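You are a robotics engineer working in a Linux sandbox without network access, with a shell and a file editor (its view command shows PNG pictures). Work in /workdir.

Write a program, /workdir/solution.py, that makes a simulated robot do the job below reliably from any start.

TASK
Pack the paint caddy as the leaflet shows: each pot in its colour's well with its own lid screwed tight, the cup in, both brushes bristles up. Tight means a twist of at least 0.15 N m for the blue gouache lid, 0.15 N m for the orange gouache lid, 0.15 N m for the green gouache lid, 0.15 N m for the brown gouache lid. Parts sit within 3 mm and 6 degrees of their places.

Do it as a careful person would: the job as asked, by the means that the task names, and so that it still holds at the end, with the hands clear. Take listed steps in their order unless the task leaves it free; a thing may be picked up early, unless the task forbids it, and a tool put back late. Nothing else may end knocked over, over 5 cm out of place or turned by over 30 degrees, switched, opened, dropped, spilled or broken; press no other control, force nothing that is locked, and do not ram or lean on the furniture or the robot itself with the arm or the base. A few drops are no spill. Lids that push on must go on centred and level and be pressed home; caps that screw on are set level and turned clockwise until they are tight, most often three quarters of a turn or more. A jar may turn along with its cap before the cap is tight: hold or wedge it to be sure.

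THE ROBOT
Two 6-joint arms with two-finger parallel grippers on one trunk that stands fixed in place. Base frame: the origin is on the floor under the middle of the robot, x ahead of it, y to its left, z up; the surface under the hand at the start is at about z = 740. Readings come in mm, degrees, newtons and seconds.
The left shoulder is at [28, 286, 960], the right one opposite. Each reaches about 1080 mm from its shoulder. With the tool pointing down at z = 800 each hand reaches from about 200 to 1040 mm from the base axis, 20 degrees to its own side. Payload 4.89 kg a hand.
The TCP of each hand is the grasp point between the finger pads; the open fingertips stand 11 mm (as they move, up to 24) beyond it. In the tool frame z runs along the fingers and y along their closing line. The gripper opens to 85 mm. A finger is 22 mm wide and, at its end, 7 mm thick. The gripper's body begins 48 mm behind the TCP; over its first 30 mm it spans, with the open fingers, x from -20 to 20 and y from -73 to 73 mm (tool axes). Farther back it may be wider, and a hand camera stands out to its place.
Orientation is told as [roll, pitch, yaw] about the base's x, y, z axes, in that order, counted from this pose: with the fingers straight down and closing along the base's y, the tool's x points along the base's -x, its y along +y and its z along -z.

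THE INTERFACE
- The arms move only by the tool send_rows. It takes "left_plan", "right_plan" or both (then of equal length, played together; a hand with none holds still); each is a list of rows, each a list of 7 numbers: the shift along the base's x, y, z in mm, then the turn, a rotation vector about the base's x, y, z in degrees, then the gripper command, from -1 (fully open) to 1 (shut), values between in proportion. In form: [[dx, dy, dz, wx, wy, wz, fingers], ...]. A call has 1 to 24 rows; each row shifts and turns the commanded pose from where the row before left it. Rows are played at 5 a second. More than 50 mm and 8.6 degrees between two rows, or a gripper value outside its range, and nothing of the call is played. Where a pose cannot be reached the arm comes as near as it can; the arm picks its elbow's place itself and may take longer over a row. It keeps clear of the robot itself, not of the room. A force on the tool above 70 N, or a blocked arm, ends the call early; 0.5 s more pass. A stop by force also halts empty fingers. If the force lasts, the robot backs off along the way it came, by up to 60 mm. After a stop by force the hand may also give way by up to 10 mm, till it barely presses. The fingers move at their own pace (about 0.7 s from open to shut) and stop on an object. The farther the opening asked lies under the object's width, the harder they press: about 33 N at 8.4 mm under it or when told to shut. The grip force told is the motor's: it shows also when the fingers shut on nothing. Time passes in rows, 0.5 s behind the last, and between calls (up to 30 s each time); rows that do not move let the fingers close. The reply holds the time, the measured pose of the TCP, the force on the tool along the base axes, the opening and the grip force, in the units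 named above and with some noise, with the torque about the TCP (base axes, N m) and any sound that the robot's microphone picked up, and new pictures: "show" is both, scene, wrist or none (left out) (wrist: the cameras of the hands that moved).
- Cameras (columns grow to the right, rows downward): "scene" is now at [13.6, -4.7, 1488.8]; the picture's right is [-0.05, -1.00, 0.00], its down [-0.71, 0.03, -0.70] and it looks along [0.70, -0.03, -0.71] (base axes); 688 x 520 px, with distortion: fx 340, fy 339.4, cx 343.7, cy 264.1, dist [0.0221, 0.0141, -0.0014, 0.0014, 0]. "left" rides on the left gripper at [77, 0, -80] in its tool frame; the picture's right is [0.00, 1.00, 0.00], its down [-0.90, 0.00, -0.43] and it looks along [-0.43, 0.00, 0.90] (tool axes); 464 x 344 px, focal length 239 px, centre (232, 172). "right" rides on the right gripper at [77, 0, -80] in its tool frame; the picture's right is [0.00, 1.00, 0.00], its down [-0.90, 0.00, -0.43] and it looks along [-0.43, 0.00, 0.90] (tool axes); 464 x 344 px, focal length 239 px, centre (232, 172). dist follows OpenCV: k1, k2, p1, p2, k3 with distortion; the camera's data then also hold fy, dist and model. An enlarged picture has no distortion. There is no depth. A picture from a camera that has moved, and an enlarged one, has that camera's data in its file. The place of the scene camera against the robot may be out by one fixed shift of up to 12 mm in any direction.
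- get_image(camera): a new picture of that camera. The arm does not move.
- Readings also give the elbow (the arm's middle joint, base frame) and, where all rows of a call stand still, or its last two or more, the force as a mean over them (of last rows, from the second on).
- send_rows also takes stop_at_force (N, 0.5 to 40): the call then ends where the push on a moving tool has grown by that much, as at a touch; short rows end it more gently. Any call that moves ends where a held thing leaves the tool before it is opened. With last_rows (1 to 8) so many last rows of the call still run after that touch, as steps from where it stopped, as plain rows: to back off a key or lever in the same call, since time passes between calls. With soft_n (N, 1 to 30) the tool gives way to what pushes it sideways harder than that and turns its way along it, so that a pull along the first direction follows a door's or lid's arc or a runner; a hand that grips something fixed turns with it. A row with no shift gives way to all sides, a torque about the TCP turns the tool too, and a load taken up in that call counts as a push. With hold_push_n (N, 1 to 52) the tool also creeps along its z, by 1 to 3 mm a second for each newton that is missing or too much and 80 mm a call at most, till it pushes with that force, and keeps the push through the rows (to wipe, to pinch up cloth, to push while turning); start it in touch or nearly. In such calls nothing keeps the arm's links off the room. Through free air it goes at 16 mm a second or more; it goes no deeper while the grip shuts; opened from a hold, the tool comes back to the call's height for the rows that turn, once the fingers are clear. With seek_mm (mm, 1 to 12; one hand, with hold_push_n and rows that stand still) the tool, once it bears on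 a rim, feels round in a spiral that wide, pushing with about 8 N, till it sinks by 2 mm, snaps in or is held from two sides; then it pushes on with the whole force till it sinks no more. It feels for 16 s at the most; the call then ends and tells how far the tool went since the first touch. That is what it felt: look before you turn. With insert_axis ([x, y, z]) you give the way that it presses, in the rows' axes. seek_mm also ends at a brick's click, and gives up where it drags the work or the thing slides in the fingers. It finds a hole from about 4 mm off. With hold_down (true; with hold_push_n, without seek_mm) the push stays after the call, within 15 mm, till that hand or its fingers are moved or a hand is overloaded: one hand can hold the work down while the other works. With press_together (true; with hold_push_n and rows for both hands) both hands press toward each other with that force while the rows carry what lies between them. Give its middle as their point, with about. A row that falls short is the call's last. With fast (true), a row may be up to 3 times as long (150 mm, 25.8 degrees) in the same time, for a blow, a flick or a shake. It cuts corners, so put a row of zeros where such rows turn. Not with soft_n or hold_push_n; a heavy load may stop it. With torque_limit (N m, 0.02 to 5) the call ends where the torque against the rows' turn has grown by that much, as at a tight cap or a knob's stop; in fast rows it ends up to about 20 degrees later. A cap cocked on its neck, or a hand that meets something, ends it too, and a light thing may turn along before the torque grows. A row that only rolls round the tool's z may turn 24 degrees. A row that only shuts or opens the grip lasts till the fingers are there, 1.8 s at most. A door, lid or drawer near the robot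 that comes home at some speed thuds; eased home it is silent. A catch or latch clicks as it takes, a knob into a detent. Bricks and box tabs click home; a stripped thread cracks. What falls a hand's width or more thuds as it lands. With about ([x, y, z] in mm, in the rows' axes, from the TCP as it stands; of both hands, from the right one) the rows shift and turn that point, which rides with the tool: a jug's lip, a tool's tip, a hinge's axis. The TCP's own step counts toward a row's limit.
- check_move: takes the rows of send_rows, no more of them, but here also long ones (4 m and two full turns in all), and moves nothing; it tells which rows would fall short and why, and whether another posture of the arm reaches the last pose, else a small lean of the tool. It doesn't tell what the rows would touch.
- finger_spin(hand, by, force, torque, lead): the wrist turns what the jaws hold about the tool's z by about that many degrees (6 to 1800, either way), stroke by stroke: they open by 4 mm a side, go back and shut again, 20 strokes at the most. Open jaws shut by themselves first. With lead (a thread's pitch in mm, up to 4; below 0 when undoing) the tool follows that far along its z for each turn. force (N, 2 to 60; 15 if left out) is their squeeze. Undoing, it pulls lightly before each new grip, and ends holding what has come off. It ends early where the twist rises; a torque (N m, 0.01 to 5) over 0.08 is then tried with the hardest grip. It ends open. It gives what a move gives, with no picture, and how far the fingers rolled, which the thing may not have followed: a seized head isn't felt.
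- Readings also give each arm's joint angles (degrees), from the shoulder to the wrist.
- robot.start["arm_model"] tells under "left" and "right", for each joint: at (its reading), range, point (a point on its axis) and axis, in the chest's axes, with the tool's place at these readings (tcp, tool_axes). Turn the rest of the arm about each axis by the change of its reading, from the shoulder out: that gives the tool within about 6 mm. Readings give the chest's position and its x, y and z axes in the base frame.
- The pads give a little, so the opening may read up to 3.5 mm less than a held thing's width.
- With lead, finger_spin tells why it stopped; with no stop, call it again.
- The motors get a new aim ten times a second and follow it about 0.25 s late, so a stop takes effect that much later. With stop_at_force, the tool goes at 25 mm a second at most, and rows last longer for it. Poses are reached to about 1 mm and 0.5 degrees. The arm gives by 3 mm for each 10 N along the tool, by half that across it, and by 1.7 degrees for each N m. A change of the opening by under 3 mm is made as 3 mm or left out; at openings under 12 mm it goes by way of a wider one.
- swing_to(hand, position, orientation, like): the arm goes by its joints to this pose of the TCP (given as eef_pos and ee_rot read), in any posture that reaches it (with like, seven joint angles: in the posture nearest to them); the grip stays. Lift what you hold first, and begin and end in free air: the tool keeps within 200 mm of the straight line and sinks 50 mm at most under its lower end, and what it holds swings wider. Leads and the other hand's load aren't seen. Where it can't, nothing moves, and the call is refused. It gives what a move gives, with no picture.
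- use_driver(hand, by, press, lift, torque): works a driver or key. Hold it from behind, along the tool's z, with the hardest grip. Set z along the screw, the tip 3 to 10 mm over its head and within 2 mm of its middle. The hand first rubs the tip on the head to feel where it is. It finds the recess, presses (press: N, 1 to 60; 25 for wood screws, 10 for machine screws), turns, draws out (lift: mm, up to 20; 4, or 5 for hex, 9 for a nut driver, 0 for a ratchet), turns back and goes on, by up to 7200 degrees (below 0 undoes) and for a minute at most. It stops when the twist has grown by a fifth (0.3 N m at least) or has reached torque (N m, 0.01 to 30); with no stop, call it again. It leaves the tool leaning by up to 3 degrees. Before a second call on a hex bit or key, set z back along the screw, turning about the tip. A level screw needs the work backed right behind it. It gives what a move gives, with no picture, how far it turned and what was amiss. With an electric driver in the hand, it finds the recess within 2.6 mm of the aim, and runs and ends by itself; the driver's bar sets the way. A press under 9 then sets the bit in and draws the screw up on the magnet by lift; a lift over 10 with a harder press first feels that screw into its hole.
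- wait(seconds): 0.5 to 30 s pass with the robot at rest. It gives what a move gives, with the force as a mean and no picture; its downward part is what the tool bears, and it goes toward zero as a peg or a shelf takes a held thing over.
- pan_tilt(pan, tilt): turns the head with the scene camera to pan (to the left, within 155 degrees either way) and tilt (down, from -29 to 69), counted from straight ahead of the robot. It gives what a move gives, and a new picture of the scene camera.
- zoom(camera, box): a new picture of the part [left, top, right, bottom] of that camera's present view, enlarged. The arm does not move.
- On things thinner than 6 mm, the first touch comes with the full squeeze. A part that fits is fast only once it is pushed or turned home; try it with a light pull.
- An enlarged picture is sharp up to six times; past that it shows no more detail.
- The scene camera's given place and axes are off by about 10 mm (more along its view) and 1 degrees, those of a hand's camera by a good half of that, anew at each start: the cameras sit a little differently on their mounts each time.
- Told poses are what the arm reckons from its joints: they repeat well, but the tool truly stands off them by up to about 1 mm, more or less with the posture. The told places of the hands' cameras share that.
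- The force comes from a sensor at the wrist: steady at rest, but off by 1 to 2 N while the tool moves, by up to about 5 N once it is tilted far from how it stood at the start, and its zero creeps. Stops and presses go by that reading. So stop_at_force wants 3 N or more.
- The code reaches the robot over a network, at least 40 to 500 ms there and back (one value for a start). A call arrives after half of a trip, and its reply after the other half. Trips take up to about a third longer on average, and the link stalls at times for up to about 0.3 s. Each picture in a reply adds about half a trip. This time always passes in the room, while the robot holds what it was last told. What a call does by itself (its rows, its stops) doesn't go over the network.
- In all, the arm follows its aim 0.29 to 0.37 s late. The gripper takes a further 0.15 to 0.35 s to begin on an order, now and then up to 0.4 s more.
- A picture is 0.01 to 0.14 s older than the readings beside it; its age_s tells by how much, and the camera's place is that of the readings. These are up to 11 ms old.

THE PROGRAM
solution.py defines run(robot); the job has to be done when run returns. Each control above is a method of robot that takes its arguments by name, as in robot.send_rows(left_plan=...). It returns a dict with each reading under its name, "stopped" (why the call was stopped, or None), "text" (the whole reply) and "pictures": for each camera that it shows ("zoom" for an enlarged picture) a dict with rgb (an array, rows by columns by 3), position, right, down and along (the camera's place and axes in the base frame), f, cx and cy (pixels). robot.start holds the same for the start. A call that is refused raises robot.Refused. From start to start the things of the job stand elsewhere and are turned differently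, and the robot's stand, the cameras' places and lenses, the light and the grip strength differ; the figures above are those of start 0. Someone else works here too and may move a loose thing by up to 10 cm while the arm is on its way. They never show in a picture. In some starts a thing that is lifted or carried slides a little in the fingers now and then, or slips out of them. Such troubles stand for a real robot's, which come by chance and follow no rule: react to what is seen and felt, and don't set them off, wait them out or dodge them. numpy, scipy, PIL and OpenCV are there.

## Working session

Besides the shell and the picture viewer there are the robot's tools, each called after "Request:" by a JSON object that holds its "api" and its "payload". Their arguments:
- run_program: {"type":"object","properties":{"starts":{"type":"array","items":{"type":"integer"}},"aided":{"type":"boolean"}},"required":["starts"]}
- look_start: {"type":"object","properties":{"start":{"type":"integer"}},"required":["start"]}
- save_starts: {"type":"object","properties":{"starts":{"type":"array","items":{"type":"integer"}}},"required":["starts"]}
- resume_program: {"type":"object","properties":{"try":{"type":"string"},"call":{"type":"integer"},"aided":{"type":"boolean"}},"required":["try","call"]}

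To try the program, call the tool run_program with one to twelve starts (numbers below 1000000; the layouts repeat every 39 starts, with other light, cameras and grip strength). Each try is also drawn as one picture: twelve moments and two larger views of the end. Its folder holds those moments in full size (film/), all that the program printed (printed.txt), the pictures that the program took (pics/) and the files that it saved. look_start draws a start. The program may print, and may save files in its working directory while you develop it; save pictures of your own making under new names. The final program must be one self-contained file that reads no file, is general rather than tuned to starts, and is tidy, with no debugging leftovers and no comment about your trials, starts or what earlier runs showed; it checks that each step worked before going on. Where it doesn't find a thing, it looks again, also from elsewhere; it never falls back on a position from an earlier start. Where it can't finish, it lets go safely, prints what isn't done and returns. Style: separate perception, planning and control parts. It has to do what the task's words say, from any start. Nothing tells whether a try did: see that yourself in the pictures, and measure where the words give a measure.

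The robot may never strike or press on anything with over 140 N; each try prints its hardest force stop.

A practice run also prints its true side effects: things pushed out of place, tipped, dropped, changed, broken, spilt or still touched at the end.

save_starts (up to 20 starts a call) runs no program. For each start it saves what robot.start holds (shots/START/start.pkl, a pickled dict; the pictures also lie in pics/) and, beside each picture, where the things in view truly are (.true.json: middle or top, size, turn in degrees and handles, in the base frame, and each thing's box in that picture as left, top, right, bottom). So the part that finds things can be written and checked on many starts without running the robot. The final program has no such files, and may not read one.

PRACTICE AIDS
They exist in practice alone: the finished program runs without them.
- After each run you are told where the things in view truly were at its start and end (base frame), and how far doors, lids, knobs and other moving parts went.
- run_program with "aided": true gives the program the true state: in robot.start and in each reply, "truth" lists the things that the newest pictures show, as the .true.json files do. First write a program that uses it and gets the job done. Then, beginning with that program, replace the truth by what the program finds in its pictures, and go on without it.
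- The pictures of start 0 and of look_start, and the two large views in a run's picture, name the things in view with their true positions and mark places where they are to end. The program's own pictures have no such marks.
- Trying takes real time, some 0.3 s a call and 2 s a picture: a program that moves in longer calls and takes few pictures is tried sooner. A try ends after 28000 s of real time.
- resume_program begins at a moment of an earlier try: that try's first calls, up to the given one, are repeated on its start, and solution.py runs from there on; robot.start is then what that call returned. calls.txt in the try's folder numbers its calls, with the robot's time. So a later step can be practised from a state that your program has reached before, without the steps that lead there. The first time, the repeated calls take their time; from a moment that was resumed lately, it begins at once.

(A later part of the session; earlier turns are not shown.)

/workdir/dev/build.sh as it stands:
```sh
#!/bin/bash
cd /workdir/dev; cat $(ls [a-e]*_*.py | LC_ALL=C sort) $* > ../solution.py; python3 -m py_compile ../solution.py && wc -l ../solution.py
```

```bash
cd /workdir/dev; cat e_ctl.py e_job.py
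```

```text
# ======================================================================================
# Control
# ======================================================================================

COMPLIANCE = 0.3
SEATED, OVERTRAVEL = 2.5, 7.0


class Trouble(Exception):
    """A step did not go as planned; the job looks again and tries anew."""


class Blocked(Trouble):
    """Something is in the way of every grasp."""


class Arm:
    """Moves one hand and keeps its latest readings."""

    def __init__(self, robot, readings, side, world):
        self.robot, self.readings, self.side = robot, readings, side
        self.kin = Kinematics(robot.start, side)
        self.planner = GraspPlanner(self.kin, world)
        self.fingers = self.command_for(self.opening)
        self.load, self.idle_force = None, self.force

    @staticmethod
    def command_for(opening):
        return float(np.clip(1.0 - 2.0 * opening / FULL_OPENING, -1.0, 1.0))

    def read(self, what):
        return self.readings[self.side + "_" + what]

    @property
    def pose(self):
        rotation = Rotation.from_euler("xyz", self.read("ee_rot"), degrees=True).as_matrix()
        return pose(rotation @ TOOL_DOWN, self.read("eef_pos"))

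    @property
    def opening(self):
        return float(self.read("width"))

    @property
    def force(self):
        return np.array(self.read("ft_force"), float)

    @property
    def state(self):
        return HandState(self.pose, self.opening, self.load)

    def play(self, rows, **options):
        """Sends rows of [shift, turn] or [shift, turn, fingers]; tells why they were stopped, if they were."""
        rows = [[float(v) for v in row] + [self.fingers] * (7 - len(row)) for row in rows]
        for first in range(0, len(rows), 24):
            reply = self.robot.send_rows(**{self.side + "_plan": rows[first:first + 24]}, **options)
            self.readings.update(reply)
            if reply["stopped"]:
                return reply["stopped"]
        return None

    def rest(self, seconds=0.5):
        self.readings.update(self.robot.wait(seconds=seconds))

    def rows_through(self, frames, step, turn_step=8.0):
        """Evenly paced rows from the present pose through the poses."""
        frames = [self.pose] + list(frames)
        turns = Rotation.from_matrix([f[:3, :3] for f in frames])
        places = np.array([f[:3, 3] for f in frames])
        cost = np.maximum(np.linalg.norm(np.diff(places, axis=0), axis=1) / step,
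                          np.degrees((turns[1:] * turns[:-1].inv()).magnitude()) / turn_step)
        ticks = np.concatenate([[0.0], np.cumsum(cost + 1e-6)])
        times = np.linspace(0.0, ticks[-1], int(np.ceil(ticks[-1])) + 1)
        turns = Slerp(ticks, turns)(times)
        places = np.column_stack([np.interp(times, ticks, column) for column in places.T])
        return np.hstack([np.diff(places, axis=0), (turns[1:] * turns[:-1].inv()).as_rotvec(degrees=True)]).tolist()

    def move(self, frames, step=40.0, settle=1, **options):
        return self.play(self.rows_through(frames, step) + [[0.0] * 6] * settle, **options)

    def travel(self, goal, opening=None):
        """Goes to a pose in free air, clear of everything known."""
        if opening is not None:
            self.fingers = self.command_for(opening)
        way = self.planner.route(self.pose, goal, max(self.opening, opening or 0.0), self.load)
        if way is None:
            raise Trouble("no clear way for the %s hand" % self.side)
        stopped = self.move(way, step=32.0 if self.load else 44.0, settle=2)
        if stopped or np.linalg.norm(self.pose[:3, 3] - goal[:3, 3]) > 5.0:
            raise Trouble("the %s hand did not arrive: %s" % (self.side, stopped))

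    def park(self):
        goal = pose(TOOL_DOWN, PARK[self.side])
        if np.linalg.norm(self.pose[:3, 3] - goal[:3, 3]) > 10.0:
            try:
                self.travel(goal)
            except Trouble:
                self.nudge(80.0 * UP, step=20.0)
                self.travel(goal)

    def nudge(self, offset, **options):
        return self.move([shifted(self.pose, offset)], **options)

    def set_fingers(self, opening):
        self.fingers = self.command_for(opening)
        self.play([[0.0] * 6] * 3)

    def holds(self, shape):
        return 1.5 * shape.radius < self.opening < 2 * shape.radius + 2.5 and self.read("finger_force") > 5.0

    def close_on(self, shape):
        """Shuts the fingers on a thing; the thin-walled cup gets a light grip."""
        self.set_fingers(2 * shape.radius - 4.0 if shape is CUP else 0.0)
        if not self.holds(shape):
            self.rest()
        return self.holds(shape)

    def unload(self):
        """Takes the downward push off the tool."""
        push = self.force[2] - self.idle_force[2]
        if push > 2.0:
            self.play([[0.0, 0.0, COMPLIANCE * (push - 1.0), 0.0, 0.0, 0.0], [0.0] * 6])

    def let_go(self, opening):
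        self.set_fingers(opening)
        self.load = None

    def withdraw(self):
        """Draws the fingers back along their own line."""
        self.move([backed(self.pose, APPROACH)], step=22.0)

    def reach_for(self, grasp):
        """Goes down to a grasp along the fingers' line; false where they meet something on the way."""
        self.idle_force = self.force
        away = np.linalg.norm(self.pose[:3, 3] - grasp[:3, 3])
        stopped = self.move([backed(grasp, min(away, 50.0))], step=22.0, settle=0)
        stopped = stopped or self.move([grasp], step=5.0, stop_at_force=8.0)
        return not stopped or np.linalg.norm(self.pose[:3, 3] - grasp[:3, 3]) < 2.5

    def pick(self, thing, grasp, opening):
        if not self.reach_for(grasp):
            self.withdraw()
            raise Trouble("the fingers met something on their way to the " + thing.name)
        if not self.close_on(thing.shape):
            self.let_go(opening)
            self.withdraw()
            raise Trouble("the fingers missed the " + thing.name)
        tool = self.pose
        load = thing.moved(np.linalg.inv(tool))
        self.load = Thing(thing.name, load.centre * [1, 0, 1], load.axis * [1, 0, 1])
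        if self.nudge(16.0 * UP, step=8.0) or not self.holds(thing.shape):
            raise Trouble("the %s slipped out" % thing.name)

    def lower(self, frame, above):
        """From that far above the tool's pose, lowers the held thing until it touches; gives how far short it stopped."""
        self.move([shifted(frame, above * UP)], step=15.0, settle=3)
        self.idle_force = self.force
        self.move([shifted(frame, -OVERTRAVEL * UP)], step=3.0, stop_at_force=5.0)
        return float(self.pose[2, 3] - frame[2, 3])

    def insert(self, frame, depth, feel_round):
        """Lowers the held thing into a socket of that depth, and presses it in if it binds; true once it is seated."""
        short, shape = self.lower(frame, depth + 14.0), self.load.shape
        press = dict(hold_push_n=9.0, insert_axis=[0.0, 0.0, -1.0])
        for options in [press] * 2 + [dict(press, seek_mm=3.0)] * feel_round:
            if SEATED < short < depth + 6.0 and self.holds(shape):
                self.play([[0.0] * 6] * 10, **options)
                short = float(self.pose[2, 3] - frame[2, 3])
        self.unload()
        return 1.0 - OVERTRAVEL < short < max(SEATED, 0.4 * depth) and self.holds(shape)

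    def twist(self, centre, sweep, push, torque, pace):
        """Turns clockwise about the plumb line through the centre, pushing down.

        Gives how far it turned, and whether it ended at that torque."""
        options = dict(hold_push_n=push, insert_axis=[0.0, 0.0, -1.0])
        self.play([[0.0] * 6] * 5, **options)
        count = int(np.ceil(abs(sweep) / pace))
        turned, stopped = 0.0, None
        for first in range(0, count, 18):
            start = self.pose
            about = [float(v) for v in (centre - start[:3, 3]) * [1, 1, 0]]
            stopped = self.play([[0.0] * 5 + [-sweep / count]] * min(18, count - first),
                                torque_limit=torque, about=about, **options)
            turned -= turn_vector(self.pose[:3, :3] @ start[:3, :3].T)[2]
            if stopped:
                break
        if stopped and "torque" not in stopped:
            raise Trouble("the turn was cut short: " + stopped)
        return turned, bool(stopped)


# ======================================================================================
# The job
# ======================================================================================

STEPS = ([c + " pot" for c in COLOURS], [c + " lid" for c in COLOURS], ["cup"], ["thick brush", "thin brush"])
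SOCKET_DEPTH = {"pot": 14.5, "cup": 14.5, "lid": 5.5, "brush": 30.0}
HEAD_AIMS = ((-8.0, 44.0), (0.0, 48.0), (-16.0, 40.0))
MOST_FAILURES = 7

# Screwing: the push (N) and the torque (N m) at which a lid counts as run down, then the shares of the
# grip force to push with and the torques to tighten to. The push keeps the pot from turning in its well.
RUN_DOWN = (10.0, 0.1)
TIGHTENING = ((0.5, 0.26), (0.6, 0.24), (0.65, 0.2), (0.65, 0.18))
LEAST_TURN, MOST_TURN = 200.0, 800.0


class Job:
    def __init__(self, robot):
        self.world, self.eyes = World(), Eyes(robot)
        readings = dict(robot.start)
        self.arms = {side: Arm(robot, readings, side, self.world) for side in ("left", "right")}
        self.planners = {side: arm.planner for side, arm in self.arms.items()}
        self.sight = Sight(self.eyes, self.world)
        self.mishaps = (Trouble, robot.Refused)
        self.done, self.unseen = set(), []
        self.failures, self.turned = dict.fromkeys(PARTS, 0), {}

    def use(self, side):
        """That arm, with the other one out of its way."""
        self.arms["left" if side == "right" else "right"].park()
        return self.arms[side]

    def park(self):
        for arm in self.arms.values():
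            arm.park()

    # ---- getting to know the scene

    def prepare(self):
        self.park()
        for aim in HEAD_AIMS:
            self.eyes.aim_head(*aim)
            if self.sight.find_caddy() is not None:
                break
        else:
            raise Trouble("the caddy is not in sight")
        self.sight.measure_furniture()
        self.calibrate()
        self.sight.measure_furniture()

    def calibrate(self):
        """Finds how the three cameras sit, by showing each of them the caddy's rings."""
        world = self.world
        for _ in range(3):
            sightings, middle = [self.sight.find_caddy()], world.caddy[:3, 3] + CADDY_SIZE[2] * UP
            for side, arm in self.arms.items():
                views = []
                for yaw, distance, lean in ((-70, 250.0, 0), (0, 290.0, 20), (70, 250.0, 0)):
                    frame = arm.planner.viewpoint(middle, distance, yaw, lean)
                    if frame is not None:
                        self.use(side).travel(frame, FULL_OPENING)
                        views.append(self.eyes.whole(side, arm.state))
                self.eyes.cameras[side].balance(views)
                sightings += [ring_sighting(view, world.caddy) for view in views]
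            self.park()
            sightings = [s for s in sightings + [ring_sighting(self.sight.caddy_view(world.caddy), world.caddy)] if s]
            names = [s.view.camera.name for s in sightings]
            if all(names.count(name) >= 2 for name in self.eyes.cameras):
                caddy = calibrate(sightings, world.caddy)
                if max(np.std(s.misses(caddy)) for s in sightings) < 2.0:
                    world.caddy = caddy
                    return
            for camera in self.eyes.cameras.values():
                camera.error = np.eye(4)
        raise Trouble("the cameras could not be calibrated on the caddy")

    def locate(self, name):
        """Brings the model up to date from the head. A part that was lost or rests oddly is looked at from all sides."""
        world, sight = self.world, self.sight
        self.park()
        sight.follow_caddy()
        known = world.things.get(name)
        sight.review([n for n in PARTS if not world.is_placed(n)])
        thing = world.things.get(name)
        if thing and (thing is known and world.is_placed(name) or thing.is_plain and name not in self.world.unaccounted):
            return
        world.things.pop(name, None)
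        hints = [spot for spot in (thing and thing.centre, self.world.unaccounted.get(name)) if spot is not None]
        for point in search_points(world, hints):
            seen = self.look_round(name, point)
            if seen is not None and flat_distance(seen.centre, point) > 60.0:
                seen = self.look_round(name, seen.centre)
            if seen is not None:
                world.things[name] = seen
                self.world.unaccounted.pop(name, None)
                return
        sight.phantoms.clear()
        if thing is None:
            raise Trouble("the %s is nowhere to be seen" % name)
        world.things[name] = thing

    def look_round(self, name, point):
        """The part as the head and a hand, from two more sides, show it near that point; or None."""
        point = np.array([*point[:2], TABLE_Z + 25.0])
        self.park()
        views = [self.eyes.close_up("scene", cube(point, [130.0, 130.0, 30.0]))]
        for side, frame in viewpoints(self.planners, point):
            self.use(side).travel(frame, FULL_OPENING)
            views.append(self.eyes.whole(side, self.arms[side].state))
        return self.sight.examine(views, name, point) if len(views) > 1 else None

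    def confirm(self, thing):
        """Whether the head's camera or a hand's shows the thing at that pose."""
        if self.sight.is_at(thing):
            return True
        for side, planner in self.planners.items():
            frame = planner.viewpoint(thing.centre, 220.0, 0.0, 10.0, spread=90)
            if frame is not None:
                self.use(side).travel(frame, FULL_OPENING)
                if self.sight.is_at(thing, self.arms[side]):
                    return True
        return False

    # ---- moving one part

    def fetch(self, name, plan):
        """Takes the part in a hand, for the move that `plan` gives; gives the arm and that move."""
        world = self.world
        for _ in range(4):
            thing = world.things[name]
            move = plan(self.planners, world, thing)
            if move is None:
                raise Blocked("no grasp on the " + name)
            arm = self.use(move.side)
            arm.travel(backed(move.grasp, APPROACH), move.opening)
            sighted = self.sight.closer_look(arm, thing)
            if sighted is None:
                self.doubt(thing)
            seen = world.things[name] = sighted or thing
            grasp = following(move.grasp, thing, seen)
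            grasp = shifted(grasp, max(min(seen.lowest, world.level_at(seen.centre)) + 1.2
                                       - lowest_point(grasp, 2 * seen.shape.radius), 0.0) * UP)
            if is_near(seen, thing) and angle_between(seen.axis, thing.axis) < 7.0 and arm.planner.taking(seen, grasp):
                try:
                    arm.pick(seen, grasp, move.opening)
                except Trouble:
                    self.sight.phantoms += [] if sighted else [thing]
                    self.lose(name, seen.centre)
                    raise
                del world.things[name]
                return arm, move
        raise Trouble("the %s could not be lined up with the fingers" % name)

    def lose(self, name, spot):
        """Takes a part out of the model, and notes where to search for it first."""
        self.world.unaccounted[name] = spot
        self.done.discard(name)
        return self.world.things.pop(name, None)

    def doubt(self, thing):
        """A hand's camera doesn't show the thing: it is searched for anew, unless a search has already led back here."""
        if not any(is_near(thing, other) for other in self.unseen):
            self.unseen.append(thing)
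            self.lose(thing.name, thing.centre)
            raise Trouble("the %s is not where it was" % thing.name)

    def hover(self, arm, goal):
        """Carries the held thing to above the goal, and measures there how it sits in the fingers."""
        for _ in range(3):
            placing = arm.planner.placing(arm.load, goal) or arm.planner.placing(arm.load, goal, 0.6)
            if placing is None:
                raise Trouble("the %s can't be set down as it is held" % goal.name)
            arm.travel(shifted(placing[1], HOVER * UP))
            if not arm.holds(goal.shape):
                raise Trouble("the %s slipped out" % goal.name)
            view = self.eyes.whole(arm.side, arm.state)
            seen = self.sight.held(view, arm.pose, arm.load) or arm.load.moved(arm.pose)
            arm.load = seen.moved(np.linalg.inv(arm.pose))
            if angle_between(seen.axis, goal.axis) < 5.0:
                return view
        raise Trouble("the %s keeps slipping" % goal.name)

    def release(self, arm, thing):
        arm.let_go(2 * thing.shape.radius + 10.0)
        self.world.things[thing.name] = thing
        self.world.unaccounted.pop(thing.name, None)
        arm.withdraw()

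    def put_aside(self, arm, goal):
        self.hover(arm, goal)
        arm.lower(following(arm.pose, arm.load.moved(arm.pose), goal), 18.0)
        arm.unload()
        self.release(arm, goal)

    def put_in(self, arm, name):
        world, caddy_checked = self.world, False
        set_on = lambda t: Thing(name, t.centre + LID_TRAVEL * UP * (t.shape is LID), UP)
        for count in range(4):
            socket = self.sight.socket(self.hover(arm, set_on(world.place(name))), name)
            if socket is None and not caddy_checked:
                arm.park()
                self.sight.follow_caddy()
                caddy_checked = True
                continue
            frame = following(arm.pose, arm.load.moved(arm.pose), set_on(socket or world.place(name)))
            depth = SOCKET_DEPTH[arm.load.shape.kind]
            if arm.insert(frame, depth, feel_round=count >= 2):
                break
            arm.nudge((depth + 10.0) * UP, step=8.0)
        else:
            raise Trouble("the %s does not go in" % name)
        placed = set_on(world.place(name))
        self.release(arm, placed)
        self.turned[name] = 0.0
        if not self.sight.is_at(placed, arm):
            self.park()
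            self.sight.follow_caddy()
            if not self.confirm(world.things[name]):
                self.lose(name, placed.centre)
                raise Trouble("the %s did not stay in its place" % name)

    # ---- screwing a lid

    def screw(self, name):
        """Turns a lid that sits on its pot until it is tight."""
        world, opening = self.world, 2 * LID.radius + 12.0
        lid = world.things[name]
        options = [(plan, side) for side, p in self.planners.items() for plan in [p.stroke(lid, opening)] if plan]
        if not options:
            raise Trouble("no hand can turn the " + name)
        near = lambda side: np.linalg.norm(self.arms[side].pose[:3, 3] - lid.centre) < 200.0
        (_, spin, lean, sweep), side = min(options, key=lambda o: o[0][0] - 5.0 * near(o[1]))
        arm = self.use(side)
        arm.travel(backed(gripping(lid, spin, lean, 0.0), APPROACH), opening)
        seen = self.sight.is_at(lid, arm)
        if seen is None:
            self.doubt(lid)
        lid = Thing(name, [*((seen or lid).centre[:2] + lid.centre[:2]) / 2, world.place(name).centre[2] + LID_TRAVEL], UP)
        grip = lambda at: gripping(lid, at, lean, -1.0)
        try:
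            if not arm.reach_for(grip(spin)):
                raise Trouble("the fingers met something on their way to the " + name)
            tight = self.tighten(arm, lid, sweep, lambda back: arm.move(
                [grip(at) for at in np.linspace(spin - back, spin, 30)]), opening)
        except Trouble:
            self.lose(name, lid.centre)
            raise
        finally:
            arm.unload()
            arm.let_go(opening)
            arm.withdraw()
        world.things[name] = world.place(name)
        if not tight:
            raise Trouble("the %s does not get tight" % name)

    def tighten(self, arm, lid, sweep, wind_back, opening):
        """Runs the lid down and tightens it, stroke by stroke; true once it has borne the tightening torque."""
        name, used, run_down = lid.name, 0.0, False
        stages = list(TIGHTENING)
        while stages:
            if sweep - used < (40.0 if run_down else 5.0):
                arm.unload()
                arm.let_go(opening)
                wind_back(used)
                used = 0.0
            if used == 0.0 and not arm.close_on(LID):
                raise Trouble("the fingers missed the " + name)
            if run_down:
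                share, torque = stages.pop(0)
                turned, stopped = arm.twist(lid.centre, min(sweep - used, 70.0), share * arm.read("finger_force"), torque, 5.0)
            else:
                turned, stopped = arm.twist(lid.centre, sweep - used, *RUN_DOWN, 8.0)
            used += max(turned, 0.1)
            self.turned[name] = self.turned.get(name, 0.0) + turned
            if run_down and stopped:
                return True
            run_down = run_down or stopped or self.turned[name] > MOST_TURN
        return False

    # ---- the whole job

    def pack(self, name):
        self.locate(name)
        for _ in range(5):
            if self.world.is_placed(name):
                if PARTS[name][0] is LID:
                    self.screw(name)
                self.done.add(name)
                return
            arm, move = self.fetch(name, plan_move)
            if flat_distance(move.goal.centre, self.world.place(name).centre) > 1.0:
                self.put_aside(arm, move.goal)
            else:
                self.put_in(arm, name)
        raise Trouble("the %s could not be brought to its place" % name)

    def make_room(self, name):
        """Moves aside the loose part that is nearest to this one or to its place."""
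        world = self.world
        points = np.vstack([world.things[name].surface(), world.place(name).surface()])
        gaps = {n: t.distance(points).min() for n, t in world.things.items() if n != name and not world.is_placed(n)}
        for other in world.in_the_way(name) or sorted((n for n in gaps if gaps[n] < 60.0), key=gaps.get):
            with suppress(Blocked):
                arm, move = self.fetch(other, plan_aside)
                return self.put_aside(arm, move.goal)

    def free_hand(self, arm):
        """Sets down what the hand still holds, on a free spot if it can, and opens the fingers."""
        if arm.load is None:
            return
        thing = arm.load.moved(arm.pose)
        self.lose(thing.name, thing.centre)
        goals = chain(() if thing.shape.kind == "brush" else rests(self.world, thing, True), rests(self.world, thing, False))
        goal = next((g for g in goals if arm.planner.placing(arm.load, g)), None) if arm.holds(thing.shape) else None
        try:
            if goal is not None:
                self.put_aside(arm, goal)
                self.lose(thing.name, goal.centre)
                return
        except self.mishaps as mishap:
            print("Trouble:", mishap)
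        if arm.load is not None and arm.holds(thing.shape):
            arm.nudge((TABLE_Z - lowest_point(arm.pose, arm.opening, arm.load)) * UP, step=5.0, stop_at_force=5.0)
            arm.let_go(2 * thing.shape.radius + 10.0)
            arm.withdraw()
        arm.load = None
        arm.rest(2.0)

    def attempt(self, step, *arguments):
        """Runs a step; where it fails, the hands are freed. Gives the mishap, or None."""
        try:
            step(*arguments)
            return None
        except self.mishaps as mishap:
            print("Trouble:", mishap)
            for arm in self.arms.values():
                with suppress(*self.mishaps):
                    self.free_hand(arm)
            return mishap

    def is_due(self, name):
        shape, colour = PARTS[name]
        return (name not in self.done and self.failures[name] < MOST_FAILURES
                and (shape is not LID or colour + " pot" in self.done))

    def inspect(self):
        """Looks at all that is packed; what is not in its place is to be done anew."""
        self.park()
        self.sight.follow_caddy()
        for name in sorted(self.done):
            covered = PARTS[name][0] is POT and PARTS[name][1] + " lid" in self.done
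            if not covered and not self.confirm(self.world.place(name)):
                self.failures[name] += 1
                self.lose(name, self.world.place(name).centre)
            self.park()

    def run(self):
        if any(self.attempt(self.prepare) is None for _ in range(3)):
            while any(map(self.is_due, PARTS)):
                for step in STEPS:
                    while any(map(self.is_due, step)):
                        name = min(filter(self.is_due, step), key=lambda n: self.failures[n] // 2)
                        mishap = self.attempt(self.pack, name)
                        self.failures[name] += mishap is not None
                        if isinstance(mishap, Blocked):
                            self.attempt(self.make_room, name)
                self.attempt(self.inspect)
        self.attempt(self.park)
        missing = [name for name in PARTS if name not in self.done]
        print("Not done: " + ", ".join(missing) if missing else "The caddy is packed.")


def run(robot):
    Job(robot).run()
```

```bash
cd /workdir/dev; ./build.sh z_dev.py; cat z_dev.py lg.py t15.py z_drop.py
```

```text
2248 ../solution.py


import pickle, time, traceback
def _tn(n): return n.replace(' gouache','').replace(' stencil','').replace('white brush ','')
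class Tap:
    def __init__(s,r): s.r=r; s.T={}; s.clock=0; s.verbose=False; s.note(r.start)
    def note(s,rep):
        s.T.update({_tn(t['name']):t for t in rep.get('truth') or []}); s.clock=rep.get('clock',s.clock)
    def __getattr__(s,k):
        f=getattr(s.r,k)
        if not callable(f) or k=='Refused': return f
        def g(**a):
            rep=f(**a); s.note(rep); s.last=rep; s.n=s.__dict__.get('n',0)+1
            if rep.get('stopped') and 'stop_at_force' not in a and 'torque_limit' not in a: LOG('   STOP',rep['stopped'][:120])
            if 'seek_mm' in a: LOG('   seek:',[l for l in rep['text'].split('\n') if 'felt' in l or 'seek' in l or 'sank' in l][:2] or rep['text'][:200])
            for l in rep.get('text','').split('\n'):
                if any(w in l for w in('thud','crack','heard','sound')): LOG('   SOUND',l[:100])
            return rep
        return g
TAP=None; LINES=[]; SHOTS=[]
def LOG(*a):
    LINES.append('%4d %4.0f '%(TAP.__dict__.get('n',0),TAP.clock)+' '.join(np.array2string(np.round(x,1),separator=' ',suppress_small=True) if isinstance(x,np.ndarray) else '%.2f'%x if isinstance(x,float) else str(x) for x in a))
def err(t):
    if t is None: return 'None'
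    q=TAP.T.get(t.name)
    return np.append(t.centre-q['centre'],[t.tilt,q['tilt']]) if q else np.append(t.centre,t.tilt)
def hook(cls,name,after):
    f=getattr(cls,name)
    def g(self,*a,**k):
        r=f(self,*a,**k); after(self,r,*a,**k); return r
    setattr(cls,name,g)
def plain(o):
    if isinstance(o,Camera): return {'__c':'Camera','name':o.name,'error':o.error,'gains':o.gains}
    if isinstance(o,Thing): return {'__c':'Thing','name':o.name,'centre':o.centre.copy(),'axis':o.axis.copy()}
    if isinstance(o,View): return {'__c':'View',**{k:plain(v) for k,v in o.__dict__.items() if k not in('tone','maps')}}
    if isinstance(o,(World,Box,HandState)): return {'__c':type(o).__name__,**{k:plain(v) for k,v in o.__dict__.items()}}
    if isinstance(o,dict): return {k:plain(v) for k,v in o.items()}
    if isinstance(o,(list,tuple)): return [plain(v) for v in o]
    return o
def keep(tag,self,view,**k):
    SHOTS.append(pickle.dumps(plain(dict(tag=tag,n=TAP.n,view=view,world=self.world,T=TAP.T,**k))))
_last=[None]; _score=[0]; _refine=refine
def refine(*a,**k):
    r=_refine(*a,**k); _score[0]=r[0]; return r
hook(Eyes,'close_up',lambda s,r,*a:_last.__setitem__(0,r))
hook(Sight,'closer_look',lambda s,r,arm,t:(LOG('look',t.name,arm.side[0],err(r)),keep('look',s,_last[0],thing=t,seen=r)))
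hook(Sight,'is_at',lambda s,r,t,arm=None:(LOG('is_at',t.name,arm.side[0] if arm else 's',err(r),'score %.2f'%_score[0]),keep('is_at',s,_last[0],thing=t,seen=r)))
hook(Sight,'held',lambda s,r,v,tool,load:(LOG('held',err(r),'slip',np.append(r.centre-load.moved(tool).centre,angle_between(r.axis,load.moved(tool).axis)) if r else ''),keep('held',s,v,thing=load.moved(tool),seen=r)))
hook(Sight,'examine',lambda s,r,views,n,p:(LOG('examine',n,err(r)),[keep('examine',s,v,name=n,point=p,thing=r,seen=r) for v in views]))
hook(Sight,'socket',lambda s,r,v,n:LOG('socket',r.centre-s.world.place(n).centre if r else None))
hook(Sight,'survey',lambda s,r,names,tiles:names and LOG('survey',names if len(names)<9 else 'all','missing',[n for n in names if n not in s.world.things],*[(n,err(t).round(0).tolist()) for n,t in s.world.things.items() if n in names and (n not in TAP.T or np.abs(err(t)[:3]).max()>3.5)]))
hook(Arm,'pick',lambda s,r,t,g,o:LOG('picked',t.name,'w %.1f f %.0f lean %.0f'%(s.opening,s.read('finger_force'),180-angle_between(s.load.axis,UP))))
hook(Arm,'lower',lambda s,r,f,a:LOG('lower short %.1f'%r,'F',s.force-s.idle_force))
hook(Arm,'insert',lambda s,r,f,d,**k:LOG('insert',r,(s.pose-f)[:3,3]))
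hook(Arm,'twist',lambda s,r,c,sw,p,t,pace:LOG('twist %.0f/%.0f push %.0f'%(r[0],sw,p),r[1],'z %.1f'%s.pose[2,3],s.force-s.idle_force,'T %.2f'%s.read('wrist_torque')[2]))
hook(Job,'calibrate',lambda s,r:LOG('caddy',s.world.caddy[:2,3],yaw_of(s.world.caddy)))
_print=print
def print(*a): LOG('!!',*a)
_run=run
def run(robot):
    global TAP
    TAP=Tap(robot)
    try: _run(TAP)
    except Exception: LOG(traceback.format_exc()[-400:]); _print(LINES[-1][-150:])
    finally:
        open('log.txt','w').write('\n'.join(LINES)+'\n'); pickle.dump(SHOTS,open('views.pkl','wb'))
        _print(sum('!! T' in l for l in LINES),'troubles;',LINES[-1][-80:],'clock %.0f calls %d'%(TAP.clock,TAP.n))
"""prints the notable lines of run logs"""
import sys,glob,re
def notable(l):
    if any(w in l for w in('!!','STOP','SOUND','seek','None','survey','Trace','Error','insert False','DROP','examine')): return 'survey all missing [] \n' not in l+' \n' and 'packed' not in l
    v=[[float(x) for x in m.split()] for m in re.findall(r'\[([-\d. ]+)\]',l)]
    if ' look ' in l or ' examine ' in l or ' held ' in l or ' is_at ' in l:
        e=v[0]
        if len(e)==5 and (max(map(abs,e[:2]))>2 or abs(e[2])>2.5 or abs(e[3]-e[4])>(6 if 'is_at' in l else 3)): return True
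        if len(v)>1 and (max(map(abs,v[1][:3]))>2.5 or v[1][3]>3): return True
    if 'socket' in l: return max(map(abs,v[0]))>2
    if 'lower short' in l: return abs(float(l.split('short')[1].split()[0]))>2
    return False
for r in sys.argv[1:]:
  for d in sorted(glob.glob('/workdir/runs/%s*'%r)):
    try: L=open(d+'/log.txt').read().split('\n')
    except OSError: print(d,'no log'); continue
    tw=[];cur=[]
    for l in L:
        m=re.search(r'twist (-?\d+)/(\d+) push (\d+) (\w+)',l)
        if m:
            cur.append(m)
            if m[4]=='True' and int(m[3])>10: tw.append('%d+%s'%(sum(int(x[1]) for x in cur if int(x[3])==10),'+'.join(x[1] for x in cur if int(x[3])>10))); cur=[]
    f=re.search(r'picked \w+ pot w \S+ f (\d+)','\n'.join(L))
    print('==',d.split('/')[-1],L[-2][:60],'| grip',f and f[1],'turns',*tw)
    for l in L:
        if l and notable(l): print(re.sub(' +',' ',l)[:170])
from lib import *
import time
for k in [int(a) for a in sys.argv[1:]]:
  for flip in (1,-1):
    st,W=layout(k,flip); P={s:GraspPlanner(Kinematics(st,s),W) for s in('left','right')}; t0=time.time(); line=[]
    if flip==-1 and not any(t.tilt>80 and t.shape.kind!='brush' for t in W.things.values()): continue
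    for n in ORDER:
        if n not in W.things: line.append(n+' unseen'); continue
        for step in range(4):
            t=W.things[n]; m=plan_move(P,W,t)
            if m is None: line.append('**%s NOPLAN**'%n); W.things[n]=W.place(n); break
            load=t.moved(np.linalg.inv(m.grasp)); pl=P[m.side].placing(load,m.goal)[1]; p=P[m.side]
            r1=p.route(pose(TOOL_DOWN,PARK[m.side]),backed(m.grasp,APPROACH),m.opening); r2=p.route(shifted(m.grasp,16*UP),shifted(pl,HOVER*UP),2*t.shape.radius,load)
            W.things[n]=m.goal; fin=flat_distance(m.goal.centre,W.place(n).centre)<1
            lean=180-angle_between(load.axis,UP)
            if r1 is None or r2 is None: line.append('**%s noroute %d%d**'%(n,r1 is None,r2 is None))
            if (not fin and 'brush' not in n) or m.cost>75 or (lean>20 and 'brush' not in n): line.append('%s%s:%s%.0f c%.0f'%(n[:2]+n[-3:],'' if fin else '>rest',m.side[0],lean,m.cost))
            if 'brush' in n and fin: line.append('B%d%s%+.0f'%(step,m.side[0],lean*-np.sign(load.axis[0])))
            if fin: break
        if 'lid' in n:
            s=min([(p.stroke(W.things[n],58.0) or (999,),sd) for sd,p in P.items()])
            if s[0][0]>8: line.append('S%s%s'%(n[:2],s[0][2:] or '**NONE**'))
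    print(k,'%.0fs'%(time.time()-t0),' | '.join(line))

_travel=Arm.travel; _dropped={}; _rng=[None]
def travel(self,goal,opening=None):
    if _rng[0] is None: _rng[0]=np.random.default_rng(int(abs(TAP.r.start['left_eef_pos'][0])*10+SEED))
    rng=_rng[0]
    if self.load is not None and _dropped.get(self.load.name,0)<1 and self.load.name.split()[-1] in KINDS and rng.random()<CHANCE:
        _dropped[self.load.name]=1
        way=self.planner.route(self.pose,goal,self.opening,self.load)
        if way is None: return _travel(self,goal,opening)
        way=way[:max(1,int(len(way)*rng.uniform(0.3,1.15)))]
        f=way[-1]; g=shifted(turned_about(f,f[:3,3],rng.uniform(*SWING)*f[:3,1]),15*UP)
        gap=self.planner.clearance([g],self.opening,self.load,ignore=(self.load.name,))
        self.move(way+([g] if gap and gap>8 else []),step=32.0); LOG('DROP',self.load.name)
        keep_=self.fingers; self.fingers=self.command_for(self.opening+14); self.play([[0.0]*6]*4); self.fingers=keep_; self.play([[0,0,30,0,0,0,self.command_for(self.opening)]]+[[0.0]*6]*4)
        raise Trouble('injected drop')
    return _travel(self,goal,opening)
Arm.travel=travel
SEED,KINDS,CHANCE,SWING=0,('pot','lid','cup','brush'),0.8,(0,60)
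```

```bash
cd /workdir/dev; cat c4_sight.py
```

```text
# ======================================================================================
# Perception: keeping the model up to date
# ======================================================================================

SURE_SCORE = {"pot": 0.3, "lid": 0.36, "cup": 0.52, "brush": 0.36}


def around(thing, margin):
    return np.vstack([thing.surface(8) + margin * step for step in np.vstack([np.eye(3), -np.eye(3)])])


class Sight:
    """Looks for things with the cameras and writes what it finds into the world."""

    def __init__(self, eyes, world):
        self.eyes, self.world = eyes, world
        self.phantoms = []

    def tiles(self):
        """Two enlarged pictures that cover the bench between them."""
        return [self.eyes.close_up("scene", cube([760.0, y, TABLE_Z], [330.0, 310.0, 0.0])) for y in (190.0, -380.0)]

    def caddy_view(self, caddy):
        return self.eyes.close_up("scene", apply(caddy, cube([0, 0, 25.0], [140.0, 95.0, 25.0])))

    def find_caddy(self):
        """Sights the caddy from the head; gives the sighting, or None."""
        tiles = self.tiles()
        self.eyes.cameras["scene"].balance(tiles)
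        caddy, match = search_caddy(tiles, (420.0, -550.0), (1100.0, 400.0), np.arange(-180, 180, 3))
        sighting = ring_sighting(self.caddy_view(caddy), caddy) if match > 0.1 else None
        if sighting is not None:
            frame_of = lambda v: level_frame(*(caddy[:2, 3] + v[:2]), yaw_of(caddy) + v[2])
            self.world.caddy = frame_of(least_squares(lambda v: sighting.misses(frame_of(v)), np.full(3, 1e-3)).x)
        return sighting

    def follow_caddy(self):
        """Checks from the head that the caddy is where it was, and finds it anew if it isn't."""
        world, old = self.world, self.world.caddy
        seen = track_caddy(self.caddy_view(old), world, old[:3, 3])
        if seen is not None:
            world.caddy = level_frame(*seen[:2, 3], yaw_of(seen))
        elif self.find_caddy() is None:
            return
        carried = world.caddy @ np.linalg.inv(old)
        for name, thing in world.things.items():
            if flat_distance(thing.centre, world.place(name, old).centre) < 3.0:
                world.things[name] = thing.moved(carried)

    def measure_furniture(self):
        measure_bench(self.eyes.cameras["scene"].whole, self.world)
        self.world.boards = find_boards(self.tiles(), self.world)

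    def review(self, names):
        """Checks from the head that these parts are where they were, and searches for those that are not."""
        world, tiles = self.world, self.tiles()

        def stays(thing):
            tile = min(tiles, key=lambda v: np.abs(v.project(thing.centre) / v.size - 0.5).max())
            score, seen = refine([tile], thing, at_rest(thing), world)
            return score > 0.8 * LEAST_SCORE[thing.shape.kind] and flat_distance(seen.centre, thing.centre) < 4.0

        doubtful = {n: world.things.get(n) for n in names if n not in world.things or not stays(world.things[n])}
        self.survey(list(doubtful), tiles)
        world.things.update({n: thing for n, thing in doubtful.items() if thing and n not in world.things})

    def survey(self, names, tiles):
        """Looks over the whole bench for these parts."""
        world, close_ups, found = self.world, [], []
        for name in names:
            world.things.pop(name, None)
        for name in names:
            spots = []
            for tile in tiles:
                for point in (tile.on_level(p, TABLE_Z + 25.0) for p in paint_spots(tile, PARTS[name][1], world)):
                    spots += [point] if all(flat_distance(point, s) > 12.0 for s in spots) else []
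            for point in spots:
                room = cube(point, [58.0, 58.0, 25.0])
                view = next((v for v in close_ups if v.inside(v.project(room)).all()), None)
                if view is None:
                    view = self.eyes.close_up("scene", cube(point, [70.0, 70.0, 30.0]))
                    close_ups.append(view)
                found.append(best_fit(view, guesses(view, name, view.project(point), world), world))
        self.enter(found)

    def enter(self, found):
        world = self.world
        real = [(score, t) for score, t in found if t is not None and not any(is_near(t, p) for p in self.phantoms)]
        world.things.update({name: t.settled() for name, t in pick_out(real, world).items()})
        if not world.rack:
            on_rack = [t for t in world.things.values() if t.shape.kind == "brush" and t.tilt > 85.0
                       and abs(t.lowest - TABLE_Z - BOARD_SIZE[2] - RAIL_SIZE[2]) < 3.0]
            world.rack = [box for brush in on_rack for box in rack_under(brush)]

    def examine(self, views, name, point):
        """The part as pictures from several sides show it near that point, or None."""
        world = self.world
        found = [free_fit(views, name, cloud, world) for cloud in paint_clouds(views, name, point, world)]
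        found = [pair for pair in found if not any(is_near(pair[1], phantom) for phantom in self.phantoms)]
        thing = pick_out(found, world).get(name)
        if thing is None:
            return None
        thing = thing.settled()
        floor = world.caddy[2, 3] + WELL_FLOOR
        levels = [TABLE_Z] + [b.top for b in world.supports(thing.shape) if b.edge_distance(thing.centre) < 5.0]
        level = min(levels + [floor] * (len(levels) > 1), key=lambda z: abs(z - thing.lowest))
        return thing.resting_on(level) if abs(level - thing.lowest) < 2.5 else thing

    def closer_look(self, arm, thing):
        """The thing as the hand's camera shows it at or near where it is believed to be, or None."""
        world, sure = self.world, SURE_SCORE[thing.shape.kind]
        view = self.eyes.close_up(arm.side, around(thing, 14.0), arm.state)
        guess = slide(view, thing, 8.0)[1]
        found = [refine([view], guess, at_rest(guess, 0.03), world)]
        if thing.is_plain:
            rivals = candidates(view, thing.name, world)
        else:
            stays = lambda t: np.concatenate([(t.centre - thing.centre) / 0.5, at_rest(thing, 0.02)(t)])
            rivals, found = found, [refine([view], thing, stays, world)]
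        score, seen = max(rivals + [(s + 0.1 * (s > sure), t) for s, t in found], key=lambda pair: pair[0])
        if score < sure or abs(seen.tilt - thing.tilt) > 8.0 or head_lead(view, seen, world) < -0.2:
            return None
        return seen.settled()

    def is_at(self, thing, arm=None):
        """The thing as a picture shows it standing at about that place, or None."""
        view = (self.eyes.close_up(arm.side, around(thing, 14.0), arm.state) if arm
                else self.eyes.close_up("scene", around(thing, 40.0)))
        prior = lambda t: np.concatenate([(t.centre - thing.centre) / [1.0, 1.0, 2.0], (t.axis - thing.axis) / 0.08])
        score, seen = refine([view], thing, prior, self.world)
        return seen if score > 0.8 * SURE_SCORE[thing.shape.kind] else None

    def held(self, view, tool, load):
        """The held thing as the hand's camera shows it, or None. It may have slid down or swung in the fingers."""
        expected, pivot = load.moved(tool), tool[:3, 3] + 13.0 * tool[:3, 2]
        sideways, drops = unit(cross(tool[:3, 1], UP)), np.arange(-3.0, 3.1, 1.5)[:, None] * UP
        slips = []
        for swing, side, drop in product(range(-42, 43, 6), range(-15, 16, 3), range(-14, 22, 7)):
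            guess = expected.moved(shifted(turned_about(np.eye(4), pivot, swing * tool[:3, 1]), side * sideways - drop * UP))
            fit = fit_at(view, guess, view.project(guess.centre + drops) - view.project(guess.centre))
            doubt = 0.03 * np.sqrt(abs(side) + abs(swing) / 2.0) + 0.002 * abs(drop)
            slips.append((fit.max() - doubt / 2, doubt, Thing(guess.name, guess.centre + drops[np.argmax(fit)], guess.axis)))
        slips.sort(key=lambda slip: -slip[0])
        slid = next(slip for slip in slips if slip[1] < 0.05)
        fits = [(doubt, *refine([view], guess, in_fingers(guess, tool), self.world, (2.2, 1.5, 1.2)))
                for _, doubt, guess in [(0.0, 0.0, expected), slid] + slips[:6]]
        _, score, seen = max(fits, key=lambda fit: fit[1] - fit[0])
        return seen if score > SURE_SCORE[seen.shape.kind] else None

    def socket(self, view, name):
        """The part's place in the caddy as this picture shows it, or None."""
        world = self.world
        caddy = track_caddy(view, world, world.place(name).centre)
        if caddy is None:
            return None
        place = world.place(name, caddy)
        if place.shape is LID:
            well = world.place(place.colour + " pot", caddy)
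            prior = lambda t: np.concatenate([(t.centre - well.centre) / [0.25, 0.25, 0.15], (t.axis - UP) * 300.0])
            score, pot = refine([view], well, prior, world, reaches=(1.8, 1.2))
            place.centre += (pot.centre - well.centre) * (score > 0.15)
        return place
```

```bash
cd /workdir/dev; export OMP_NUM_THREADS=1; (timeout 550 python3 -u t15.py 2 3 5 9 10 11 14 20 > /tmp/a.txt 2>&1 &) ; timeout 550 python3 -u t15.py 27 28 29 32 33 35 36 37 > /tmp/b.txt 2>&1; sleep 5; cat /tmp/a.txt /tmp/b.txt | cut -c1-220
```

```text
2 11s blpot>rest:r45 c21 | Sbr(12, 90) | cucup:r24 c43 | B1l+45 | B1r+60
2 11s blpot>rest:l50 c25 | Sbr(12, 90) | cucup:r24 c43 | B1l+45 | B1r+60
3 19s grpot>rest:l90 c42 | grpot>rest:r45 c22 | B1l+45 | B1r+45
3 13s grpot>rest:l45 c47 | B1l+45 | B1r+45
5 12s orpot>rest:r45 c22 | orlid:r24 c54 | B1l+45 | B1r+45
5 12s orpot>rest:l45 c18 | orlid:r24 c54 | B1l+45 | B1r+45
9 10s brpot:r32 c47 | Sbr(12, 90) | grlid:r32 c56 | cucup:l24 c46 | B1l+45 | B1r+60
10 12s blpot:l24 c40 | B1l+45 | B1r+45
11 9s cucup>rest:l45 c20 | B0r+60 | B0r+60
11 9s cucup>rest:r45 c24 | B0r+60 | B0r+60
14 13s brpot>rest:l50 c41 | B1l+45 | B1l+45
27 9s B1r+45 | B1r+45
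28 11s brpot:r32 c47 | Sbr(12, 90) | orlid:r24 c54 | cucup:r24 c42 | B1l+45 | B1r+60
29 15s blpot>rest:l50 c39 | brlid:r32 c57 | B1r+45 | B1r+45
29 16s blpot>rest:l100 c34 | blpot>rest:r45 c22 | brlid:r32 c57 | B1r+45 | B1r+45
32 9s grpot>rest:l50 c32 | orlid:r24 c50 | B0r+60 | B0r+60
32 9s grpot>rest:r50 c32 | orlid:r24 c50 | B0r+60 | B0r+60
33 8s blpot>rest:r45 c21 | B0r+60 | B0r+60
33 7s blpot>rest:l45 c17 | B0r+60 | B0r+60
35 11s orpot>rest:r45 c21 | B0r+60 | B0r+60
35 11s orpot>rest:l50 c24 | B0r+60 | B0r+60
36 11s B1l+45 | B1r+45
37 15s grlid:r32 c59 | B1r+45 | B1r+45
```

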